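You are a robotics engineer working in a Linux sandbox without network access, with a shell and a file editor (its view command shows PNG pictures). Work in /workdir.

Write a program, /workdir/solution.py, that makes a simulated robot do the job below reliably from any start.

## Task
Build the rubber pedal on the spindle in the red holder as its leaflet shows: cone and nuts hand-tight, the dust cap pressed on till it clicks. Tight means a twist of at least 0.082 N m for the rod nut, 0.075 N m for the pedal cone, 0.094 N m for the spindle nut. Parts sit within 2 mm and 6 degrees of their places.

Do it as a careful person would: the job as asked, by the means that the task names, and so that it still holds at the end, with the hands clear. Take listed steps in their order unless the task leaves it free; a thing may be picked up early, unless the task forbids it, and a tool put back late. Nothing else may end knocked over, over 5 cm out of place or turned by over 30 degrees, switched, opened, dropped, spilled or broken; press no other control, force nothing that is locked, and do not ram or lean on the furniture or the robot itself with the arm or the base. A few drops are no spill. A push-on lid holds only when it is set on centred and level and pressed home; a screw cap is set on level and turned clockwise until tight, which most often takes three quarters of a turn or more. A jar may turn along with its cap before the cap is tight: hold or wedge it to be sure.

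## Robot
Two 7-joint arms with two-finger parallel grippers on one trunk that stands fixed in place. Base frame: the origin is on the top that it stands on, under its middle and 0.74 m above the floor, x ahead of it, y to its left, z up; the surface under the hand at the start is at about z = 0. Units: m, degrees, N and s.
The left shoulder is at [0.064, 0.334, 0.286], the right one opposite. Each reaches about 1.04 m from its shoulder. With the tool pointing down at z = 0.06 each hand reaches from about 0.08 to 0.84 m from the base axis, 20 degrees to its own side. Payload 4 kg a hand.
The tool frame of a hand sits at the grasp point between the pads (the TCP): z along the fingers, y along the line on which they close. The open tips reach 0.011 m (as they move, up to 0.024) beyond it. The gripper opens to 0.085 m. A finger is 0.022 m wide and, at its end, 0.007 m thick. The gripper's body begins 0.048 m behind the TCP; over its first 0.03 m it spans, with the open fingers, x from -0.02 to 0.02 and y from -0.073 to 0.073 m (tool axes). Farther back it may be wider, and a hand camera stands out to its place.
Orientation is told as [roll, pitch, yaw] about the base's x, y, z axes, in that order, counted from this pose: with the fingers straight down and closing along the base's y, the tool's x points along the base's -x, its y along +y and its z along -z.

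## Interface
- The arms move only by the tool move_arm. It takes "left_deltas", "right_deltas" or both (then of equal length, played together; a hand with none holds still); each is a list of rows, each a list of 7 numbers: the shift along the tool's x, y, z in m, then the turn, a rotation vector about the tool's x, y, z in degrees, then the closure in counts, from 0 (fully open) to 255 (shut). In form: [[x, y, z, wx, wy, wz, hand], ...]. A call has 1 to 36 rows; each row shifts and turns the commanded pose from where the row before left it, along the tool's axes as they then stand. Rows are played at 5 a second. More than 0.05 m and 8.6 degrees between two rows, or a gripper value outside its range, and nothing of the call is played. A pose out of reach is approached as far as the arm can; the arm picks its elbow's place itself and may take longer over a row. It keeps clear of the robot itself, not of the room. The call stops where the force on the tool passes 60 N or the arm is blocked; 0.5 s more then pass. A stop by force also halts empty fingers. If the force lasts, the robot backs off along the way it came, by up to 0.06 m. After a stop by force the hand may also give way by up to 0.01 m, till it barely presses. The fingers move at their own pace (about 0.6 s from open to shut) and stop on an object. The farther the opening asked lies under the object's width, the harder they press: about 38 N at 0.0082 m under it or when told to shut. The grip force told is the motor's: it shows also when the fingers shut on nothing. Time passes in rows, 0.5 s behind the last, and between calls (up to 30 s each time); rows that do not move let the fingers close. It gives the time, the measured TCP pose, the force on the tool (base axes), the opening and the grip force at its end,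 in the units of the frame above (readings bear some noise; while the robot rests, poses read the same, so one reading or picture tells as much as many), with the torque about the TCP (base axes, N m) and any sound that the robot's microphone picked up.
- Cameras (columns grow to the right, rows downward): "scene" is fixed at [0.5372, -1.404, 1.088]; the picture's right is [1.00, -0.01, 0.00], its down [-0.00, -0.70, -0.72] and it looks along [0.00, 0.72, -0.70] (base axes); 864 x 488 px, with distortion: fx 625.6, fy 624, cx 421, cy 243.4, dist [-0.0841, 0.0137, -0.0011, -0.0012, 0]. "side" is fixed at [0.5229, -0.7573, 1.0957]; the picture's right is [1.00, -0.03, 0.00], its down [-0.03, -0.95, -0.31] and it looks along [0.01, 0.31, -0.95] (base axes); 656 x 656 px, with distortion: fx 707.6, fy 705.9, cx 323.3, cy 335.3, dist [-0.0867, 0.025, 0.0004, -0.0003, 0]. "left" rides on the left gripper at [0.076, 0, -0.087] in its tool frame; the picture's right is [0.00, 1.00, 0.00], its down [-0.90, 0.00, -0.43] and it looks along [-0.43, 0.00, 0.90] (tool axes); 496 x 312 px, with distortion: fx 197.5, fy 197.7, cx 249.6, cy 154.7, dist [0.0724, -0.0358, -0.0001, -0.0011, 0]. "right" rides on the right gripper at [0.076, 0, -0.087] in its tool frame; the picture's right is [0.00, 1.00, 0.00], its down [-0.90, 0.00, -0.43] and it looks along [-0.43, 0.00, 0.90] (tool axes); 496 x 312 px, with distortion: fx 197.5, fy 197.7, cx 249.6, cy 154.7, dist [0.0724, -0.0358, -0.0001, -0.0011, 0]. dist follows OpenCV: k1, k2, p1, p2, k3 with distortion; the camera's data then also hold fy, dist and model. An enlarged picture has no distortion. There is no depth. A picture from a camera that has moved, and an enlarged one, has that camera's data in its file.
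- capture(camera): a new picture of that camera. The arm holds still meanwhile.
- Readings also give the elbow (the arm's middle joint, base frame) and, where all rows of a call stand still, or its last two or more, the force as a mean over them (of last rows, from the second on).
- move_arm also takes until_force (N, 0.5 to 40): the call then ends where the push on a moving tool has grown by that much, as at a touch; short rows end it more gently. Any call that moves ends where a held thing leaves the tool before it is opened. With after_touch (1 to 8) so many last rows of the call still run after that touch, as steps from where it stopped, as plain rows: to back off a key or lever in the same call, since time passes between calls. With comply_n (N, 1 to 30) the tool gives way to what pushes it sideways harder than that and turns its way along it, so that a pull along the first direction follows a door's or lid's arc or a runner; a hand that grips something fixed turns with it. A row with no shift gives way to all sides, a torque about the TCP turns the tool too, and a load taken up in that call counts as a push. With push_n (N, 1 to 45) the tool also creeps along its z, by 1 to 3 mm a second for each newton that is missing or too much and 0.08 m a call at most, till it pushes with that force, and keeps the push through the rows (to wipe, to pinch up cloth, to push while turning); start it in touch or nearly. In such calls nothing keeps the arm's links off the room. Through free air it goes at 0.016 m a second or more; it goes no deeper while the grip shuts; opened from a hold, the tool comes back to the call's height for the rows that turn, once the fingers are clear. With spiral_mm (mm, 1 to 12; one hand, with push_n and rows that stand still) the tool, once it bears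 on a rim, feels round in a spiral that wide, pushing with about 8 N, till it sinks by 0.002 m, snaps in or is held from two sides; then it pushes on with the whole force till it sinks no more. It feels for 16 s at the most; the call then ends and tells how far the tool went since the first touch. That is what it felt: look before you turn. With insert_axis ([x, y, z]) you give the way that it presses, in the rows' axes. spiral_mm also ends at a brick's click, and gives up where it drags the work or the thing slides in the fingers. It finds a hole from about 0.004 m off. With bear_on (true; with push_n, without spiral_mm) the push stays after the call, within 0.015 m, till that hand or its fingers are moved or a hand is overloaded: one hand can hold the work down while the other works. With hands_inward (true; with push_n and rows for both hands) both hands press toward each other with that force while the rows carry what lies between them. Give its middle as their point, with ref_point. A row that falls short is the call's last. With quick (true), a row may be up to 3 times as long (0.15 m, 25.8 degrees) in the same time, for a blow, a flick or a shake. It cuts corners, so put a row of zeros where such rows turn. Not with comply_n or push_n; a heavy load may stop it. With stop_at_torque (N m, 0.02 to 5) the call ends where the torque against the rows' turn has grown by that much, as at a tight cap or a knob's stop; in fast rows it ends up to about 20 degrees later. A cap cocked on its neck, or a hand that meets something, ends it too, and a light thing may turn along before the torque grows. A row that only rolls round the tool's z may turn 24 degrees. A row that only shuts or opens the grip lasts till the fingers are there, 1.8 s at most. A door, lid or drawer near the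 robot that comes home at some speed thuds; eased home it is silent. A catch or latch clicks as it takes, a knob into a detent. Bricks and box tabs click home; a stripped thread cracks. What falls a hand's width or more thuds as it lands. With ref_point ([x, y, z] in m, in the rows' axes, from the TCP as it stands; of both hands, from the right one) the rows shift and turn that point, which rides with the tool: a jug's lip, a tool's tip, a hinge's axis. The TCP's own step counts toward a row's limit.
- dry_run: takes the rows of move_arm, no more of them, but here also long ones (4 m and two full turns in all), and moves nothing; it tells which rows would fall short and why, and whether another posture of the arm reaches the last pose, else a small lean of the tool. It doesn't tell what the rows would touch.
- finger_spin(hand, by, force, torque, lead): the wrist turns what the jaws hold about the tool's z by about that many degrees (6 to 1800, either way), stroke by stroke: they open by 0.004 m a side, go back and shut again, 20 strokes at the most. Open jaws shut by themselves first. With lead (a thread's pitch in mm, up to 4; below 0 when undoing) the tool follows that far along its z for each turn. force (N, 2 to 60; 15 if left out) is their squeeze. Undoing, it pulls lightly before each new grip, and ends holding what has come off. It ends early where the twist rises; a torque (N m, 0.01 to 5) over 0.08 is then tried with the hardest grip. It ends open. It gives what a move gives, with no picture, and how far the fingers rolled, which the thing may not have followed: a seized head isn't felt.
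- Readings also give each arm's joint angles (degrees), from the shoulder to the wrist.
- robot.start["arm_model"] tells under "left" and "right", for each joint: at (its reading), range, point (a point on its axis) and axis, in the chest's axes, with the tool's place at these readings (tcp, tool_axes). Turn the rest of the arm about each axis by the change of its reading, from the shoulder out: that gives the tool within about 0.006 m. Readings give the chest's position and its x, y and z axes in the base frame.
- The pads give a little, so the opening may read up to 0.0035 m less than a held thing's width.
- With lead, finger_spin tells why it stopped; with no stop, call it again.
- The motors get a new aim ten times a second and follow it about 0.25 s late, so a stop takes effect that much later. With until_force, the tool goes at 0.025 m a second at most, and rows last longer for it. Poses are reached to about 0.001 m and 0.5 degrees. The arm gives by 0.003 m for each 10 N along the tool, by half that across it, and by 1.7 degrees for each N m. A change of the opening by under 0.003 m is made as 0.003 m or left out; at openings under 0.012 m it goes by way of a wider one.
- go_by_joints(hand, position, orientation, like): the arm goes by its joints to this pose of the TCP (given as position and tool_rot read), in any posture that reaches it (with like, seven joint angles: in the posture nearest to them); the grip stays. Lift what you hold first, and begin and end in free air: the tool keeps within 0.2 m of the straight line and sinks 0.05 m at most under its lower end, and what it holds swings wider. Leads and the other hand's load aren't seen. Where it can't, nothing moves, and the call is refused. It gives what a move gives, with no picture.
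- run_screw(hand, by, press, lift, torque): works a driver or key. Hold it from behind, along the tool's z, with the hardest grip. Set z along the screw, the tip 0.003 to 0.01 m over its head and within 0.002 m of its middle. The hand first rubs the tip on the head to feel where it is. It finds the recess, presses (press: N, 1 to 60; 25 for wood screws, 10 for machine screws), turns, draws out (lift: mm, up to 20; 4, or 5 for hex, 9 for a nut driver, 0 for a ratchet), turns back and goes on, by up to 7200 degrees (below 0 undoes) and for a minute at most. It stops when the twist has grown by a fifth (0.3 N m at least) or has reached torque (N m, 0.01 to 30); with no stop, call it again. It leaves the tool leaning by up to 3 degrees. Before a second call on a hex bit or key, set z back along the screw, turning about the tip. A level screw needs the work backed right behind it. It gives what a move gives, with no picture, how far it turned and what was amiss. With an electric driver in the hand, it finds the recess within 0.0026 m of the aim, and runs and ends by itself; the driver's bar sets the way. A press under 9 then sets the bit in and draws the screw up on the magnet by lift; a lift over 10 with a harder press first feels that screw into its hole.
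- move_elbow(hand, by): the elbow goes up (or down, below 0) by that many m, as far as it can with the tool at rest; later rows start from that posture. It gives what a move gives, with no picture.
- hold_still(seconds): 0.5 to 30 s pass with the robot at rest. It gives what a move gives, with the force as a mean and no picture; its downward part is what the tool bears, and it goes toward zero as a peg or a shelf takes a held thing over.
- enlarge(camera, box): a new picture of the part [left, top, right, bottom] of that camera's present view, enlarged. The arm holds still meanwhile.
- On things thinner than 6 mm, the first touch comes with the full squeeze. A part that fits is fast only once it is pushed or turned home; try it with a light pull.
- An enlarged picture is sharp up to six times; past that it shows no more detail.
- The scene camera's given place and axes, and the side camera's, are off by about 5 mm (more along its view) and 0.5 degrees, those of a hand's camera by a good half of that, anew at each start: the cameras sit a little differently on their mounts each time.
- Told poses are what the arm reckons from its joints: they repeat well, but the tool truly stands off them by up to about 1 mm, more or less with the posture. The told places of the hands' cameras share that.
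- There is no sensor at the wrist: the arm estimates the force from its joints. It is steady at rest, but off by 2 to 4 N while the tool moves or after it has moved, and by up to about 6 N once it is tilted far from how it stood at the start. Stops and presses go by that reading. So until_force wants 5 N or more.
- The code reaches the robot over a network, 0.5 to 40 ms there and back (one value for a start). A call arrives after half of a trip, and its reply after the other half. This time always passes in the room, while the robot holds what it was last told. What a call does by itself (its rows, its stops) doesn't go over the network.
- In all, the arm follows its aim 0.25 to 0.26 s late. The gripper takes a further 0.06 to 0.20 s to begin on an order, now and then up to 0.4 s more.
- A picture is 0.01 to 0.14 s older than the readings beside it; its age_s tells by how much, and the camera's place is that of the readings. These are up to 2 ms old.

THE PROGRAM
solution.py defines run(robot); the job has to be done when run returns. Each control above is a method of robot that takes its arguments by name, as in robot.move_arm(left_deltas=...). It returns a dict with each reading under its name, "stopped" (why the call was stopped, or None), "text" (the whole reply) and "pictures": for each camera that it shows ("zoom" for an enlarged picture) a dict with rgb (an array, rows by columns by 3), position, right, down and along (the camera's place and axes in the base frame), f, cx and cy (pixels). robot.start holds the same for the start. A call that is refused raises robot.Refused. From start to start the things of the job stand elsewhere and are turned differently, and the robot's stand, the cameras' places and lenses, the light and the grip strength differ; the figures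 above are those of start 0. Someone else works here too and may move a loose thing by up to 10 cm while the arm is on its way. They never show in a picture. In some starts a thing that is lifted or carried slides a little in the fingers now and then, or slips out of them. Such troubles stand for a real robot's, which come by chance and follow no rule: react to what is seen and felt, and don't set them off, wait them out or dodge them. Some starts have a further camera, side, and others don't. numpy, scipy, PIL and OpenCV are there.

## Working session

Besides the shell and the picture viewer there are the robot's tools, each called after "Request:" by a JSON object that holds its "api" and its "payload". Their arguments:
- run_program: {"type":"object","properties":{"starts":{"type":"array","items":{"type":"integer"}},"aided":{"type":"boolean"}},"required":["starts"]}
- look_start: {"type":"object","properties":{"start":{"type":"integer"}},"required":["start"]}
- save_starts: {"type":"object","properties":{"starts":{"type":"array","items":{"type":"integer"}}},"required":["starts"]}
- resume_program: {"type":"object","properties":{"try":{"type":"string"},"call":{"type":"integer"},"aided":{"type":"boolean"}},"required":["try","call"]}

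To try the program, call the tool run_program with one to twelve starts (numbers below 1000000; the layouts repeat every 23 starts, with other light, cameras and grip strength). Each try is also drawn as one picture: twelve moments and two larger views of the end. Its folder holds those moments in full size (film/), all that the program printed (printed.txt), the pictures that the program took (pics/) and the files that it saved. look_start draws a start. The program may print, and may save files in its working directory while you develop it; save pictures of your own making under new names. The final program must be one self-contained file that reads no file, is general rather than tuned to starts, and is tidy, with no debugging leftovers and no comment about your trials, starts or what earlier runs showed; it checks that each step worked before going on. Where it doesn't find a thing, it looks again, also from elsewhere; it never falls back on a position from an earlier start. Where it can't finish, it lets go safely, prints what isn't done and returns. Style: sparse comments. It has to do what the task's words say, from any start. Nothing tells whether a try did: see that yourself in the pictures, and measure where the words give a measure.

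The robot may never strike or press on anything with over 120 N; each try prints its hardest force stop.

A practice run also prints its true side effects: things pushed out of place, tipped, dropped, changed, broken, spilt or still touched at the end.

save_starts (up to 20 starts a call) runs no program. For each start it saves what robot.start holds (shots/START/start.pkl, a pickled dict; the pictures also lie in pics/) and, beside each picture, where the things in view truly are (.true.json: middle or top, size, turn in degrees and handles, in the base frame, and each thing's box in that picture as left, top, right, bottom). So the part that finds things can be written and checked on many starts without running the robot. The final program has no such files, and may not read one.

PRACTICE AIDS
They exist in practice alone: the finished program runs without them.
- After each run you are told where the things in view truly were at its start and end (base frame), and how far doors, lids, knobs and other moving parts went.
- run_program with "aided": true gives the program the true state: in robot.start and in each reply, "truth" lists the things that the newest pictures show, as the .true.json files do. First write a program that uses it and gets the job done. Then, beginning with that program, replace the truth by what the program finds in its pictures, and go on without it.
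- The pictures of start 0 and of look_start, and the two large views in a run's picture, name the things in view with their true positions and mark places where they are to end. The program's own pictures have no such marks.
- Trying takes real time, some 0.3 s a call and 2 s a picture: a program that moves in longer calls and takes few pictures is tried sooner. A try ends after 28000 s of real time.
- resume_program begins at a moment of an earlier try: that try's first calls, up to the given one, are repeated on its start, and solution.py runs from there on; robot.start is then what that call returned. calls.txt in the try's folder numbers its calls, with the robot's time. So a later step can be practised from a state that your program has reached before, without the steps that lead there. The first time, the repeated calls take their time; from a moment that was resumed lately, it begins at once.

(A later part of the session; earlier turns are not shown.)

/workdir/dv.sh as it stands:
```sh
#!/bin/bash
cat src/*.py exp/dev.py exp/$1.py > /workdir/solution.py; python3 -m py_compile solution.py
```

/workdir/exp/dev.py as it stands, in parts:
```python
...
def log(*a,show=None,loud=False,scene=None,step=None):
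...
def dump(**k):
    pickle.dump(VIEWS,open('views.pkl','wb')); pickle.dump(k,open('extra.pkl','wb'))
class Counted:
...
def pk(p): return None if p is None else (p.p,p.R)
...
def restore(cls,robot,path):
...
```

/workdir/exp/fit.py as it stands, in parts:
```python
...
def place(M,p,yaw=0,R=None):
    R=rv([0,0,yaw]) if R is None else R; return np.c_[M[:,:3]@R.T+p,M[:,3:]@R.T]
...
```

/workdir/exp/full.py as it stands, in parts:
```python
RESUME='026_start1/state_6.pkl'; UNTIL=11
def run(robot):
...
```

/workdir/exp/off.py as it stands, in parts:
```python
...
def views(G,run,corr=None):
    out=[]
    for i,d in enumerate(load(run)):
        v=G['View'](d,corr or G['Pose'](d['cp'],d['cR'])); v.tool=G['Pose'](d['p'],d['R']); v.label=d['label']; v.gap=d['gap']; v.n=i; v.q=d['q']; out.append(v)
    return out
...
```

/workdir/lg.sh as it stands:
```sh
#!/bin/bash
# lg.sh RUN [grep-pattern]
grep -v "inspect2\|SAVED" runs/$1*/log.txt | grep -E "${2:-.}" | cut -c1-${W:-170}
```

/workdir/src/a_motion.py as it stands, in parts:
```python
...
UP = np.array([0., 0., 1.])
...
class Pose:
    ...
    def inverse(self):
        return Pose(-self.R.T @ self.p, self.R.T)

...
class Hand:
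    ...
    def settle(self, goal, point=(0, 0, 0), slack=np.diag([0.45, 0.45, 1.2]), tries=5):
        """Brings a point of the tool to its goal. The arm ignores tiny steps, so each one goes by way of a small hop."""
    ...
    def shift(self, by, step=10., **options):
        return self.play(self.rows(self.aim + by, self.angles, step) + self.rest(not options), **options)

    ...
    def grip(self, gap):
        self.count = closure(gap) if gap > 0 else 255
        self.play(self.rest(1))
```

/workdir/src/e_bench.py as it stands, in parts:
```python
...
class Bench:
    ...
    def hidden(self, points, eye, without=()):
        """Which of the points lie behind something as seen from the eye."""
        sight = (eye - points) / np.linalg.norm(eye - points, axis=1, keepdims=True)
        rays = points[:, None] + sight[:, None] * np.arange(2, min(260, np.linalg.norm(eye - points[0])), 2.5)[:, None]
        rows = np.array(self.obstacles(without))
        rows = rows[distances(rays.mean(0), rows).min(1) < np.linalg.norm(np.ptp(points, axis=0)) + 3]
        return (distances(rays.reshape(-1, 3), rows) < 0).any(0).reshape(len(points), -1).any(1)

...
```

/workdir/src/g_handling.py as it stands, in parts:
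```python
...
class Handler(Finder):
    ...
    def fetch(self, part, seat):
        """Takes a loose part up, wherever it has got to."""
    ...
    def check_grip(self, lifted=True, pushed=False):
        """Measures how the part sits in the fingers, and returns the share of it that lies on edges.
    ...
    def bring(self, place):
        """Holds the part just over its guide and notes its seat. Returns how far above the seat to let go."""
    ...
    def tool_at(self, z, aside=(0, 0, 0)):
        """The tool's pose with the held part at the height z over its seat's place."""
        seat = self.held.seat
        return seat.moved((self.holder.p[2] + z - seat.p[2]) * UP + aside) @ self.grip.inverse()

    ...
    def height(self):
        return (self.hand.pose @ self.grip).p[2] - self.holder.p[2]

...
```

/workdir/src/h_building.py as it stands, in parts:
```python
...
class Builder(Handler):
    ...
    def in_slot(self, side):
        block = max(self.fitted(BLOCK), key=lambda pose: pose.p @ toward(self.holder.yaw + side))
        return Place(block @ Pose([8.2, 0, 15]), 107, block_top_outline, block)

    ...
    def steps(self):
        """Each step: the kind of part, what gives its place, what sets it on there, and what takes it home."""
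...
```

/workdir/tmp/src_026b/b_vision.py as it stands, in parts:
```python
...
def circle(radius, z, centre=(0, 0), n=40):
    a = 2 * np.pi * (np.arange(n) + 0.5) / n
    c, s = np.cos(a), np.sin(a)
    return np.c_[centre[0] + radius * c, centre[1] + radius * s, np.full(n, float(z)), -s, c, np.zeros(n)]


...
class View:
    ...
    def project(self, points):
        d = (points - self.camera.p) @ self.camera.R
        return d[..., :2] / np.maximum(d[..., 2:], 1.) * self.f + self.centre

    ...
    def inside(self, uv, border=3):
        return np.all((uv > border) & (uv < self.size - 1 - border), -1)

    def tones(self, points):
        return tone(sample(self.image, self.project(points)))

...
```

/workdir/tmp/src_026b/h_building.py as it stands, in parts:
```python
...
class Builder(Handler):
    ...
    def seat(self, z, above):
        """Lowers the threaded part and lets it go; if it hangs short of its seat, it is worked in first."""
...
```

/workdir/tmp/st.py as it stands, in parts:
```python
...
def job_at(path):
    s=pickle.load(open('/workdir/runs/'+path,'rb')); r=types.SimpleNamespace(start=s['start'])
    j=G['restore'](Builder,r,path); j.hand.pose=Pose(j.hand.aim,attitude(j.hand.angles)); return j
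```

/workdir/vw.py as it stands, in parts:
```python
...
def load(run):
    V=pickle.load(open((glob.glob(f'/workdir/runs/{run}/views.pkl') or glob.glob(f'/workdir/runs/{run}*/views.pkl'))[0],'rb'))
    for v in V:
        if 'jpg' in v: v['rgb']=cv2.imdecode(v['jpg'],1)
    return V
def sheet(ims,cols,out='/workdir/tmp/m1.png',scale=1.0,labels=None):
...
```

```bash
cd /workdir && python3 vw.py 027_start1 "[4,5,6,8,9,12,15,21,24,25,29,37]" 4 0.8; W=185 ./lg.sh 027_start1 | tail -n +131
```

```text
[515] spin 720.00 5 None [-1.12  0.66 -3.04] [-180.3    -0.08    1.28] 19.10
[517] spin 685.00 6 the twist at the wrist rose to the torque asked for [-1.52 -1.34 -6.04] [-122.4    -0.58    0.38] 19.10
[523] inspect rod nut [ 0.04  1.06 -1.23] -2.33 0.59 #54
[532] STOPPED move_arm stopped in row 15 (right hand): the torque grew by the amount asked; the commanded pose is now the measured one
[532] tighten 0.14 stopped in row 15 (right hand): the torque grew by the amount asked; the commanded pose is now the measured one [-34.02  -0.33  -0.15] gap 12.10 12.50 38.00 [ 0.  -1.
[539] inspect rod nut [-0.62  0.31  0.07] -33.48 0.65 #56
[540]   WORLD rod nut [ 678. -339.  114.] holder [ 28.9  -1.2 113.9] yaw -139.00 tilt 0
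[540] === STEP 10 rod nut
[542] sight rod nut [ 733.99 -393.4     0.08] 69.75 0.57 0.82 #58
[542] grip rod nut 10.45 [-80.25  -0.     0.  ] 11.70 room 9.61
[545] hover [ 0.15 -0.03 -0.  ] 0.60 #59
[545] both [ 734.09 -393.45    0.07] 70.07 0.65
[549] at [-0.06  0.08  0.67]
[550] gap 12.10 31.10 [-0.3 -0.7  0.8]
[551] held [-0.93 -0.17  0.  ] [-0.02  0.01 -0.07] 0.50 12.10 | true [ 0.87  0.49 -0.  ] tilt 0 dyaw -0.2 #60
[553] held [ 0.   -0.02  0.05] [-0.06  0.04 -0.02] 0.59 12.10 | true [ 0.69  0.91 -0.36] tilt 0 dyaw -0.2 #61
[553] seat [-15.03  -0.05  -0.12] 0
[555] target [-0.24  0.54 -0.04] 0.00 0.68 #62
[557] held [-0.07  0.01  0.01] [-0.01  0.09 -0.05] 0.68 12.10 | true [0.26 0.56 0.05] tilt 0 dyaw -0.2 #63
[560] settled [-0.09  0.21 15.86]
[561] sink 115.00 -> [-20.6   21.13 116.62] [ 1.3 -1.8  3.3] None
[562] sink 114.00 -> [-20.6   21.73 116.42] [ 0.  -1.3  7.7] None
[569] spin 720.00 5 None [-1.32 -0.   -3.17] [-179.66   -0.1    -0.4 ] 19.10
[571] spin 720.00 5 None [-0.32  0.3  -5.07] [-180.06   -0.4     0.2 ] 19.10
[573] spin 720.00 5 None [-2.62 -0.1  -7.17] [-180.56   -1.      0.3 ] 19.10
[575] spin 18.00 2 the twist at the wrist rose to the torque asked for [ 0.68  0.9  -7.57] [-21.16  -0.2   -0.3 ] 19.10
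[581] inspect rod nut [-1.2  -0.88 -0.51] -18.83 0.64 #64
[591] STOPPED move_arm stopped in row 6 (right hand): the torque grew by the amount asked; the commanded pose is now the measured one
[591] tighten 0.14 stopped in row 6 (right hand): the torque grew by the amount asked; the commanded pose is now the measured one [-13.7    0.07   0.07] gap 12.50 12.10 37.50 [-0.2  0. 
[598] inspect rod nut [ 0.18  0.1  -1.22] -30.07 0.75 #66
[604]   WORLD rod nut [ 637. -297.  114.] holder [-29.8  -0.5 113.9] yaw -15.00 tilt 0
```

View /workdir/tmp/m1.png

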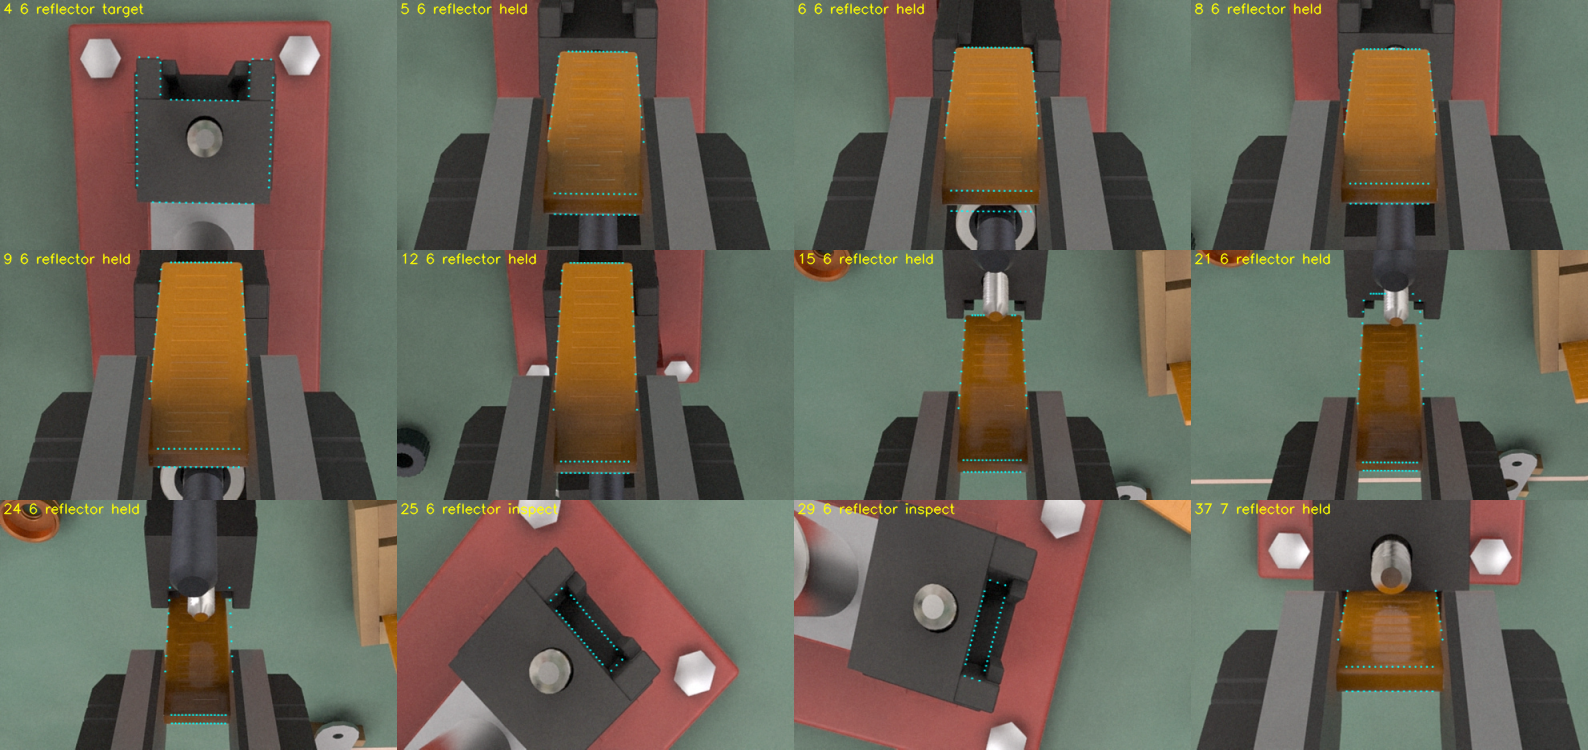

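```bash
cd /workdir && cat > tmp/t38.py <<'EOF'
from tmp.st import *
V=views(G,'027_start1'); j=job_at('027_start1/state_6.pkl'); B=j.in_slot(0).guide
D=load('027_start1'); B=Pose(*D[4]['pose'])
ims=[]
for i in (4,26,28,30):
    v=V[i]; c=v.project(B([[9,0,58]]))[0]; s=v.f/np.linalg.norm(v.camera.p-B([9,0,58])); h=19*s; k=500/(2*h)
    M=np.array([[k,0,250-k*c[0]],[0,k,250-k*c[1]]]); im=cv2.warpAffine(v.rgb,M,(500,500),flags=cv2.INTER_CUBIC)
    im=np.uint8(255*np.clip(im/130.,0,1)**0.8); ims.append(im.copy())
    for z,col in ((66,(0,255,0)),(63,(255,255,0)),(59,(255,0,255))):
        for p in [(10.3,5.4,z),(13,5.4,z),(10.3,8,z),(13,8,z),(10.3,-5.4,z),(13,-5.4,z),(10.3,-8,z),(13,-8,z),(6,8,z),(6,-8,z)]:
            u=M@np.r_[v.project(B([p]))[0],1]; cv2.circle(im,(int(u[0]),int(u[1])),2,col,-1)
    ims.append(im); print(i,B.inverse()(v.camera.p))
sheet(ims[0::2]+ims[1::2],4,scale=0.8)
EOF
./py tmp/t38.py
```

```text
4 [  1.63   1.   251.5 ]
26 [ 11.82 -96.12 238.63]
28 [-49.95 -62.26 239.13]
30 [ 70.18 -58.74 239.03]
```

View /workdir/tmp/m1.png

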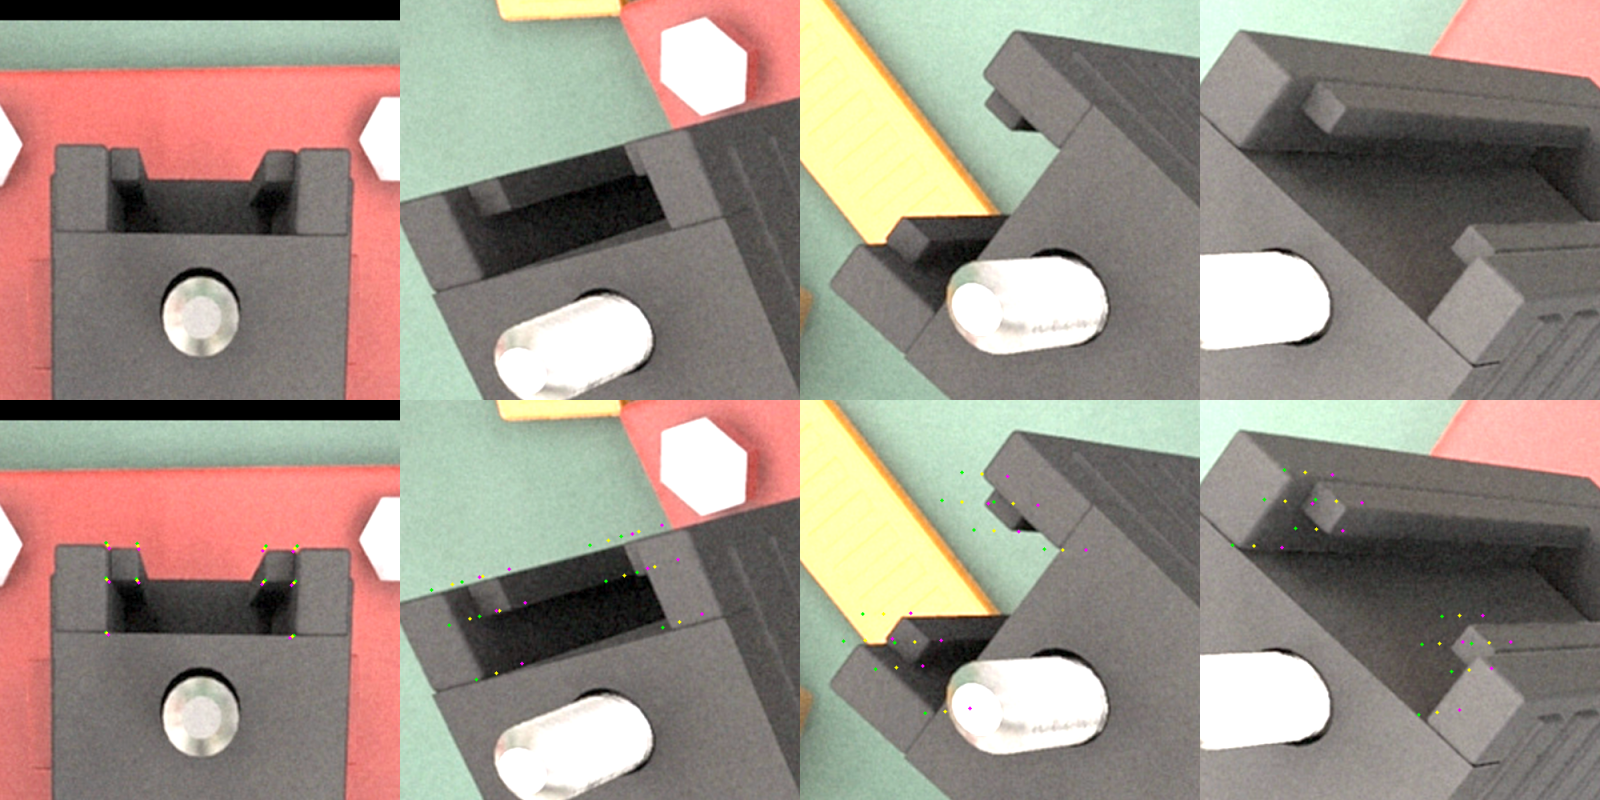

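```bash
cd /workdir && python3 -c "
import json
for t in json.load(open('shots/1/pics/000_scene.true.json'))['things']:
    if t['name'] in('pedal reflector','tread block'): print(t)
" | cut -c1-330
cat > exp/e15.py <<'EOF'
def run(robot):
    import traceback
    robot=Counted(robot); job=restore(Builder,robot,'026_start1/state_6.pkl'); hand=job.hand
    try:
        kind,place,*_=job.steps()[6]; place=place()
        part=min((p for p in job.parts if p.kind is kind and not p.fitted),key=lambda p:np.linalg.norm(p.pose.p-hand.shoulder))
        job.fetch(part,place.seat); job.bring(place); out,side,_=place.guide.R.T
        for x,y in ((8.2,0),(8.2,3.5),(8.2,0),(11.5,0),(9.2,0),(7.2,0),(8.2,1.2),(8.2,-1.2),(10,0)):
            hand.settle(job.tool_at(112,(x-8.2)*out+y*side),job.grip.p,place.guide.R*[0.4,0.3,1.2],5)
            rel=lambda:place.guide.R.T@((hand.pose@job.grip).p-part.seat.p)+[8.2,0,56]
            log('PROBE',x,y,rel(),hand.force)
            s=hand.shift((94-job.height())*UP,0.6,until_force=5)
            log('  ended',rel(),hand.force,bool(s))
            job.check_grip(pushed=True)
            hand.shift((114-job.height())*UP,3); job.check_grip(); 
    except Exception as e: log('CRASH',traceback.format_exc()); print('CRASH',repr(e)[:100])
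    finally: dump(truth=robot.truth,holder=pk(job.holder))
EOF
./dv.sh e15
```

```text
{'name': 'tread block', 'centre': [0.476, -0.123, 0.033], 'size': [0.025, 0.025, 0.066], 'yaw': -42.0, 'tilt': 0, 'foot_top_z': [0.0, 0.066], 'box': [310, 386, 339, 434]}
{'name': 'tread block', 'centre': [0.525, -0.008, 0.033], 'size': [0.025, 0.025, 0.066], 'yaw': -139.0, 'tilt': 0, 'foot_top_z': [0.0, 0.066], 'box': [214, 393, 249, 441]}
{'name': 'pedal reflector', 'centre': [0.784, -0.333, 0.031], 'size': [0.003, 0.015, 0.051], 'yaw': -35.0, 'tilt': 0, 'foot_top_z': [0.005, 0.056], 'box': [361, 225, 371, 242]}
{'name': 'pedal reflector', 'centre': [0.825, -0.361, 0.031], 'size': [0.003, 0.015, 0.051], 'yaw': -35.0, 'tilt': 0, 'foot_top_z': [0.005, 0.056], 'box': [366, 208, 375, 224]}
```

Request:
{"api": "resume_program", "payload": {"try": "026_start1", "call": 305, "aided": true}}

```text
start 1: the program ran to its end; ended at 545 s after 72 calls; force stops 0; side effects: pedal lens0 is still touched; picture: runs/028_start1/film.png
truly, at the start (base frame, m): dust seal middle [0.433, -0.249, 0.021], turned -61.0 degrees; pedal ball race middle [0.453, -0.285, 0.021], turned -61.0 degrees; inner plate middle [0.554, -0.396, 0.043], turned -134.0 degrees; pedal barrel middle [0.52, -0.225, 0.033], turned 160.0 degrees; tread block middle [0.476, -0.123, 0.033], turned -42.0 degrees; tread block middle [0.525, -0.008, 0.033], turned -139.0 degrees; pedal reflector middle [0.784, -0.333, 0.031], turned -35.0 degrees; pedal reflector middle [0.825, -0.361, 0.031], turned -35.0 degrees; outer plate middle [0.921, -0.482, 0.014], turned -54.0 degrees; race cup middle [0.669, -0.439, 0.005], turned 24.0 degrees; pedal ball race middle [0.473, -0.322, 0.021], turned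 -61.0 degrees; brass washer middle [0.493, -0.359, 0.02], turned -61.0 degrees; rod nut middle [0.733, -0.394, 0.004], turned -49.0 degrees; rod nut middle [0.592, -0.214, 0.004], turned -95.0 degrees; pedal cone middle [0.656, -0.193, 0.007], turned -68.0 degrees; spindle nut middle [0.709, -0.67, 0.004], turned -121.0 degrees
truly, at the end (base frame, m): inner plate middle [0.658, -0.318, 0.077], turned -45.0 degrees; pedal barrel middle [0.658, -0.318, 0.074], turned 145.0 degrees; tread block middle [0.679, -0.34, 0.074], turned -47.0 degrees; tread block middle [0.637, -0.298, 0.074], turned 136.0 degrees; pedal reflector middle [0.687, -0.349, 0.138], turned -46.0 degrees; pedal reflector middle [0.825, -0.362, 0.031], turned -35.0 degrees; outer plate middle [0.921, -0.482, 0.014], turned -54.0 degrees; race cup middle [0.669, -0.439, 0.005], turned 24.0 degrees; pedal ball race middle [0.473, -0.322, 0.021], turned -62.0 degrees; brass washer middle [0.493, -0.359, 0.02], turned -62.0 degrees; rod nut middle [0.733, -0.394, 0.004], turned -49.0 degrees; rod nut middle [0.592, -0.214, 0.004], turned -95.0 degrees; pedal cone middle [0.656, -0.193, 0.007], turned -68.0 degrees; spindle nut middle [0.709, -0.67, 0.004], turned -121.0 degrees; pedal dust cap middle [0.639, -0.49, 0.016], turned 72.0 degrees; slotted block middle [0.804, -0.347, 0.011], turned -35.0 degrees
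```

```bash
cd /workdir; W=150 ./lg.sh 028_start1 | grep -v STOPPED
```

```text
[307] sight reflector [ 784.61 -332.25    5.1 ] 144.50 0.89 0.15 #0
[307] grip reflector 43.17 [-35.5   5.    0. ] 14.70 room 21.43
[310] hover [-0.78  0.43  0.02] 0.87 #1
[310] both [ 784.42 -332.34    6.57] 145.47 0.83
[314] at [ 0.24  0.08 -0.67]
[315] gap 14.80 28.10 [0.6 0.3 1.3]
[316] held [-0.89 -0.08  0.  ] [-0.01  0.    0.1 ] 0.52 14.80 | true [-0.48  1.17 -0.11] tilt 0 dyaw -0.5 #2
[318] held [-0.05 -0.04  0.03] [ 0.07 -0.45  0.1 ] 0.72 14.80 | true [-0.79  1.13  0.41] tilt 0 dyaw -0.4 #3
[318] seat [-45.93   5.55  -0.37] 15
[320] target [-0.98 -1.08  0.01] -0.19 0.70 #4
[322] held [-0.12 -0.06 -0.13] [0.08 0.25 0.06] 0.65 14.80 | true [-0.22  0.43  0.78] tilt 1 dyaw 0.4 #5
[323] PROBE 8.20 0 [  8.45  -0.03 111.51] [0.6 0.5 1.6]
[324]   ended [ 6.76 -0.21 93.81] [ 1.4 -0.2  2.3] False
[325] held [0.12 0.01 0.09] [-0.02 -0.01  0.05] 0.63 14.80 | true [-0.18  1.57  0.56] tilt 1 dyaw 0.4 #6
[327] held [-0.08 -0.02 -0.07] [-0.01  0.06 -0.08] 0.62 14.80 | true [ 0.12  0.91 -0.17] tilt 1 dyaw 0.4 #7
[328] PROBE 8.20 3.50 [  8.39   3.34 111.8 ] [ 0.9 -1.   1.9]
[329]   ended [  8.66   3.81 107.3 ] [ 1.1 -2.3  4.2] True
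[330] held [-0.03 -0.01 -0.04] [-0.03  0.    0.01] 0.56 14.80 | true [-0.6   0.72  0.02] tilt 1 dyaw -0.6 #8
[332] held [ 0.03 -0.01  0.01] [-0.02 -0.01  0.09] 0.62 14.80 | true [0.12 1.14 0.31] tilt 1 dyaw -0.5 #9
[334] PROBE 8.20 0 [  8.06  -0.17 111.92] [ 0.1 -1.1 -0.2]
[335]   ended [ 6.58 -0.41 93.52] [0.9 0.7 0.3] False
[336] held [-0.01  0.01 -0.01] [ 0.01  0.02 -0.07] 0.46 14.80 | true [0.16 1.38 0.24] tilt 1 dyaw -0.6 #10
[338] held [-0.01 -0.01 -0.02] [-0.03  0.    0.05] 0.53 14.80 | true [0.19 0.7  0.23] tilt 1 dyaw -0.5 #11
[342] PROBE 11.50 0 [ 11.57   0.27 112.35] [ 0.  -0.2  1.6]
[343]   ended [ 12.58   0.77 103.76] [ 0.9 -1.7  3.8] True
[344] held [ 0.03 -0.    0.01] [-0.04  0.01 -0.03] 0.55 14.80 | true [-0.26  0.57  0.27] tilt 1 dyaw -0.4 #12
[346] held [-0.01 -0.01 -0.01] [-0.02 -0.    0.01] 0.54 14.80 | true [-0.42  1.56  0.42] tilt 0 dyaw -0.3 #13
[350] PROBE 9.20 0 [  9.38  -0.07 111.75] [0.7 1.5 0.6]
[351]   ended [ 10.    -0.13 103.46] [1.8 0.9 3.5] True
[352] held [ 0.02 -0.    0.  ] [-0.03  0.    0.03] 0.57 14.80 | true [0.   0.49 0.35] tilt 1 dyaw 0.5 #14
[354] held [-0.01 -0.01 -0.01] [ 0.   -0.   -0.01] 0.56 14.80 | true [-0.41  0.45  0.81] tilt 0 dyaw 0.5 #15
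[355] PROBE 7.20 0 [  7.25  -0.09 111.56] [ 0.  -0.3  0.9]
[356]   ended [ 6.22  0.1  93.56] [-0.1 -0.9  1.1] False
[357] held [-0.03  0.01 -0.03] [ 0.01  0.02 -0.1 ] 0.44 14.80 | true [-0.7   0.92  0.3 ] tilt 0 dyaw 0.4 #16
[359] held [ 0.03 -0.01  0.01] [-0.06  0.05  0.15] 0.54 14.80 | true [-0.44  1.14  0.6 ] tilt 0 dyaw 0.5 #17
[361] PROBE 8.20 1.20 [  8.08   1.33 111.37] [ 1.3 -1.2  0.5]
[362]   ended [ 6.53  1.29 94.47] [ 0.1 -1.1  1.3] False
[363] held [0.03 0.02 0.02] [-0.04  0.   -0.03] 0.40 14.80 | true [0.16 1.56 0.29] tilt 0 dyaw 0.2 #18
[365] held [-0.02 -0.02 -0.01] [ 0.02 -0.07 -0.08] 0.59 14.80 | true [-0.1   1.28 -0.22] tilt 0 dyaw 0.1 #19
[367] PROBE 8.20 -1.20 [  8.25  -1.24 112.26] [0.2 0.7 1.7]
[368]   ended [  8.95  -1.   106.87] [ 1.2 -1.9  3.9] True
[369] held [0.1  0.01 0.09] [-0.02 -0.15  0.1 ] 0.62 14.80 | true [-0.19  1.36  0.6 ] tilt 1 dyaw -0.3 #20
[371] held [ 0.07 -0.01  0.06] [ 0.02 -0.14  0.05] 0.59 14.80 | true [0.14 0.66 0.14] tilt 1 dyaw -0.2 #21
[373] PROBE 10 0 [ 10.19   0.07 112.63] [ 0.8 -1.3  2.2]
[374]   ended [10.73 -0.27 98.84] [ 0.7 -1.   2.5] True
[375] held [-0.09  0.   -0.23] [ 0.02  8.3  -0.13] 0.57 14.80 | true [-0.52  0.41  0.17] tilt 9 dyaw 0.2 #22
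[377] held [-0.11 -0.01 -0.12] [-0.05  0.24  0.01] 0.61 14.80 | true [-0.84  0.83  0.71] tilt 9 dyaw 0.2 #23
```

```bash
cd /workdir && cat > tmp/t39.py <<'EOF'
from tmp.st import *
res={}
def like(j,v,kind,pose):
    pts=pose(kind.face); pts=pts[~j.hidden(pts,v.camera.p,[p for p in j.parts if not p.fitted])]
    if len(pts)<3: return np.nan,np.zeros(3)
    off=np.maximum(np.median(v.tones(pts),0)-j.green,[-9,-9,-0.7])-kind.tone
    return np.exp(-0.5*((off/[0.5,0.13,0.2])**2).sum()),off
for s in (1,3,6,7,8,11,4,9):
    run=f'026_start{s}'; V=views(G,run); D=load(run); prev=None
    for i,(v,d) in enumerate(zip(V,D)):
        if not v.label.endswith(' inspect'): continue
        step=int(v.label.split()[0]); k=G['KINDS'][v.label.split(' ',1)[1].rsplit(' ',1)[0]]
        j=job_at(f'{run}/state_{step}.pkl'); pose=Pose(*d['pose'])
        a=[like(j,w,k,pose) for w in (v,V[i+1])]
        b=[like(j,w,k,pose) for w in prev] if prev and all(w.inside(w.project(pose(k.face))).all() for w in prev) else []
        res.setdefault((step,k.name),[]).append((max(x[0] for x in a),max([x[0] for x in b],default=np.nan),a[0][1])); prev=(v,V[i+1])
for k,r in res.items(): print(f'{k[0]:2} {k[1]:12}','there',np.array([x[0] for x in r]),'absent',np.array([x[1] for x in r]),np.median([x[2] for x in r],0))
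EOF
./py tmp/t39.py
```

```text
 0 dust seal    there [0.91 0.98 0.99 0.96 0.95 0.96 0.95 0.97] absent [nan nan nan nan nan nan nan nan] [-0.14  0.01  0.02]
 1 ball race    there [0.5  0.53 0.45 0.5  0.51 0.51 0.41 0.47] absent [0. 0. 0. 0. 0. 0. 0. 0.] [ 0.02 -0.08  0.21]
 2 inner plate  there [0.98 0.98 0.99 0.99 0.98 0.99 0.96 0.98] absent [0. 0. 0. 0. 0. 0. 0. 0.] [-0.03 -0.01  0.03]
 3 barrel       there [0.9  0.99 1.   0.87 0.92 0.89 0.78 0.7 ] absent [0.98 0.99 0.99 0.99 0.98 0.98 0.96 0.98] [-0.23  0.01 -0.02]
 4 tread block  there [0.91 0.92 0.92 0.87 0.89 0.91 0.93 0.92] absent [nan nan nan nan nan nan nan nan] [-0.25  0.05 -0.05]
 5 tread block  there [0.92 0.92 0.9  0.89 0.9  0.84 0.92 0.89] absent [nan nan nan nan nan nan nan nan] [-0.25  0.04 -0.06]
 6 reflector    there [ nan 0.45 0.5  0.82 0.61 0.61 0.82 0.7 ] absent [nan nan nan nan nan nan nan nan] [-0.72  0.12 -0.12]
 7 reflector    there [0.55 0.47 0.51 0.63 0.6  0.63 0.65  nan] absent [nan nan nan nan nan nan nan nan] [-0.65  0.12 -0.12]
 8 outer plate  there [0.96 0.99 0.95 0.98 0.99 0.98 0.98 0.95] absent [nan nan nan nan nan nan nan nan] [-0.09 -0.01  0.02]
 9 rod nut      there [0.93 1.   0.98 0.9  0.96 0.78 0.86 0.77] absent [0.96 0.99 0.95 0.93 0.98 0.94 0.93 0.95] [-0.19  0.01 -0.02]
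10 rod nut      there [0.85 0.98 0.96 0.84 0.85] absent [nan nan nan nan nan] [-0.14  0.01 -0.01]
11 race cup     there [0.63 0.67 0.62 0.77 0.61] absent [nan nan nan nan nan] [ 0.06  0.09 -0.13]
12 ball race    there [ nan  nan  nan 0.75 0.66] absent [nan nan nan  0.  0.] [0. 0. 0.]
13 cone         there [0.95 0.94 0.95 0.92 0.95] absent [0.01 0.05 0.08 0.   0.  ] [-0.15 -0.02  0.06]
14 brass washer there [0.92 0.99 0.91 0.92 0.9 ] absent [0. 0. 0. 0. 0.] [-0.21  0.01  0.  ]
15 spindle nut  there [0.91 0.94 0.93 0.92 0.95] absent [0.54 0.5  0.53 0.51 0.  ] [-0.14 -0.01  0.06]
16 dust cap     there [0.94 0.96 1.   0.98 0.97] absent [0.13 0.14 0.14 0.12 0.12] [-0.12  0.   -0.01]
```

```bash
cd /workdir; ls; wc -l src/*.py; cat dv.sh; cat exp/full.py; cat exp/dev.py
```

```text
__pycache__
dv.sh
exp
lg.sh
mk.sh
mont.py
pics
py
runs
shots
solution.py
src
start0
tmp
vw.py
  216 src/a_motion.py
  228 src/b_vision.py
  105 src/c_space.py
  160 src/d_parts.py
  141 src/e_bench.py
  134 src/f_finding.py
  260 src/g_handling.py
  266 src/h_building.py
   12 src/i_run.py
 1522 total
#!/bin/bash
cat src/*.py exp/dev.py exp/$1.py > /workdir/solution.py; python3 -m py_compile solution.py
RESUME='026_start1/state_6.pkl'; UNTIL=11
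def run(robot):
    import traceback
    robot=Counted(robot); job=restore(Builder,robot,RESUME) if RESUME else Builder(robot)
    try:
        try:
            if not RESUME: LABEL[0]='pano'; job.prepare(); log('cal',job.camera.correction.p,job.holder.p,job.holder.yaw)
            every=job.steps; job.steps=lambda:every()[:UNTIL]
            job.build(); print('ALL DONE')
        except (Trouble,robot.Refused) as e: log('GAVE UP',job.done,e,loud=True)
        job.withdraw(); world(job); save(job,'end')
    except Exception as e: log('CRASH',traceback.format_exc()); print('CRASH',repr(e)[:100])
    finally: dump(truth=robot.truth,holder=pk(job.holder))


import pickle, time, sys, os
np.set_printoptions(suppress=True,precision=2,linewidth=200)
VIEWS=[]; SHOWN=[]; LABEL=['']; CALLS=[0]; ROBOT=[None]
def _recorded(f):
    def g(self,*a,**k):
        v=f(self,*a,**k); v.label=LABEL[0]; v.gap=self.hand.gap; v.q=self.hand.joints
        VIEWS.append(dict(jpg=cv2.imencode('.jpg',v.rgb,[1,97,cv2.IMWRITE_JPEG_SAMPLING_FACTOR,cv2.IMWRITE_JPEG_SAMPLING_FACTOR_444])[1],f=v.f,cx=v.centre[0],cy=v.centre[1],position=v.told.p/1000,right=v.told.R[:,0],down=v.told.R[:,1],along=v.told.R[:,2],label=v.label,gap=v.gap,q=v.q,p=self.hand.pose.p,R=self.hand.pose.R,cp=self.correction.p,cR=self.correction.R))
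        v.n=len(VIEWS)-1; VIEWS[-1]['truth']=getattr(self.hand.robot,'seen',None) if 'seen' in self.hand.robot.__dict__ else None; VIEWS[-1]['call']=CALLS[0]
        return v
    return g
Camera.look=_recorded(Camera.look); Camera.panorama=_recorded(Camera.panorama)
LOG=open('log.txt','w')
def log(*a,show=None,loud=False,scene=None,step=None):
    if step: world(step); save(step,step.done); LABEL[0]=f'{a[1]} {a[2]}'
    t=' '.join(f'{x:.2f}' if isinstance(x,(float,np.floating)) else str(x) for x in a)
    if show:
        v,o,p=show; VIEWS[v.n]['label']+=' '+str(a[0]); VIEWS[v.n]['pose']=(p.p,p.R); t+=f' #{v.n}'
        VIEWS[v.n]['model']=v.project(placed(o(p.inverse()(v.camera.p)),p)[:,:3])
    LOG.write(f'[{CALLS[0]}] {t}\n'); LOG.flush()
    if loud: print(t)
    if scene: world(scene,f'{scene.done}_{CALLS[0]}')
def dump(**k):
    pickle.dump(VIEWS,open('views.pkl','wb')); pickle.dump(k,open('extra.pkl','wb'))
class Counted:
    def __init__(s,r): s.r=r; s.start=r.start; s.Refused=r.Refused; s.truth={}; s.last=None; ROBOT[0]=s
    def __getattr__(s,n):
        f=getattr(s.r,n)
        def g(**k):
            CALLS[0]+=1; o=f(**k); s.last=o if 'time_s' in o else s.last
            if o.get('heard'): log('HEARD',o['heard'])
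            if o.get('stopped') and n!='finger_spin' and 'push on the tool' not in o['stopped']: log('STOPPED',n,o['stopped'])
            if 'truth' in o and n=='enlarge':
                for t in o['truth']: s.truth.setdefault(t['name'],[]).append((CALLS[0],t['centre'],t['yaw'],t['tilt']))
                if VIEWS is not None: s.seen=o['truth']
            return o
        return g
KINDS={k.name:k for k in list(globals().values()) if isinstance(k,Kind)}
def pk(p): return None if p is None else (p.p,p.R)
def save(job,name):
    pickle.dump(dict(calls=CALLS[0],corr=pk(job.camera.correction),holder=pk(job.holder),scenery=job.scenery,told=pk(job.camera.told),parts=[(p.kind.name,pk(p.pose),p.fitted,p.support) for p in job.parts],green=job.green,
      held=job.parts.index(job.held) if job.held else None,grip=pk(job.grip),width=getattr(job,'width',0),aim=job.hand.aim,angles=job.hand.angles,count=job.hand.count,
      start={k:v for k,v in job.robot.start.items()}),open(f'state_{name}.pkl','wb'))
    log('SAVED',name,'call',CALLS[0])
def restore(cls,robot,path):
    s=pickle.load(open('/workdir/runs/'+path,'rb')); now=robot.start; robot.start=s['start']; job=cls(robot); CALLS[0]=s['calls']
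    job.hand.read(now if 'right_position' in now else robot.hold_still(seconds=0.5)); job.hand.aim,job.hand.angles,job.hand.count=s['aim'],s['angles'],s['count']
    job.camera.correction=Pose(*s['corr']); job.holder=Pose(*s['holder']); job.scenery=s['scenery']; job.width=s['width']
    job.green=s['green']
    job.parts=[]
    if 'told' in s: job.camera.told=Pose(*s['told'])
    for n,p,f,sup in s['parts']:
        q=Part(KINDS[n]); q.lay(Pose(*p)); q.fitted=f; q.support=sup; q.seat=q.pose if f else None; job.parts.append(q)
    job.done=sum(q.fitted for q in job.parts)
    if s['held'] is not None: job.held=job.parts[s['held']]; job.grip=Pose(*s['grip'])
    return job
TRUE={'dust seal':SEAL,'pedal ball race':RACE,'inner plate':INNER_PLATE,'pedal barrel':BARREL,'tread block':BLOCK,'pedal reflector':REFLECTOR,'outer plate':OUTER_PLATE,'race cup':CUP,'brass washer':WASHER,'rod nut':ROD_NUT,'pedal cone':CONE,'spindle nut':SPINDLE_NUT}
def from_truth(job):
    for t in job.robot.start['truth']:
        k=TRUE.get(t['name'])
        if k: job.parts.append(Part(k,Pose([1000*t['centre'][0],1000*t['centre'][1],k.rest],about_z(t['yaw']))))
def snap(job,name,cam='scene',half=110,z=80):
    c=job.robot.start['pictures'][cam]; d=np.c_[c['right'],c['down'],c['along']].T@(job.holder.p+[0,0,z]-1000*np.array(c['position']))
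    u=d[:2]/d[2]*c['f']+[c['cx'],c['cy']]; h=half/d[2]*c['f']
    o=job.robot.enlarge(camera=cam,box=[float(x) for x in (u[0]-h,u[1]-h,u[0]+h,u[1]+h)])
    cv2.imwrite(f'snap_{name}.png',o['pictures']['zoom']['rgb'][...,::-1])
    for t in o.get('truth',[]):
        q=job.holder.inverse()(1000*np.array(t['centre']))
        if np.linalg.norm(q[:2])<50 and (q[2]>100 or "all" in name): log('  true',t['name'],q.round(1),t['foot_top_z'],'yaw',wrap(t['yaw']-job.holder.yaw),'tilt',t['tilt'])
def brief(o): return ' | '.join(l for l in o['text'].splitlines() if not l.startswith(('left_','chest','right_joint','right_elbow','right_pos','right_tool','right_ft','truth')))
TRUE['pedal dust cap']=CAP
def true_offset(job,pose):
    k=job.held.kind; mid=pose([0,0,k.height/2 if k is not INNER_PLATE else 39.3])
    c=[t for t in job.robot.__dict__.get('seen',[]) if TRUE.get(t['name']) is k]
    if not c: return None
    t=min(c,key=lambda t:np.linalg.norm(1000*np.array(t['centre'])-mid))
    return f"{job.hand.pose.R.T@(1000*np.array(t['centre'])-mid)} tilt {t['tilt']} dyaw {wrap(t['yaw']-pose.yaw,k.period or 1):.1f}"
WORLD={}
def world(job,name=None):
    if 'truth' not in job.robot.start: return
    c=job.robot.start['pictures']['scene']; d=np.c_[c['right'],c['down'],c['along']].T@(vec(640,-380,0)-1000*np.array(c['position']))
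    u=d[:2]/d[2]*c['f']+[c['cx'],c['cy']]; h=430/d[2]*c['f']
    o=job.robot.r.enlarge(camera='scene',box=[float(x) for x in np.clip((u[0]-h,u[1]-h*.7,u[0]+h,u[1]+h*.6),0,list(c['rgb'].shape[1::-1])*2)]); CALLS[0]+=1
    if name: cv2.imwrite(f'snap_{name}.png',o['pictures']['zoom']['rgb'][...,::-1])
    if not WORLD:
        for t in job.robot.start['truth']: WORLD.setdefault(t['name'],[]).append(1000*np.array(t['centre']))
    for t in o.get('truth',[]):
        p=1000*np.array(t['centre']); old=WORLD.setdefault(t['name'],[])
        if min([np.linalg.norm(p-q) for q in old],default=9)>2:
            old.append(p); log('  WORLD',t['name'],p.round(1),'holder',job.holder.inverse()(p).round(1),'yaw',t['yaw'],'tilt',t['tilt'])
```

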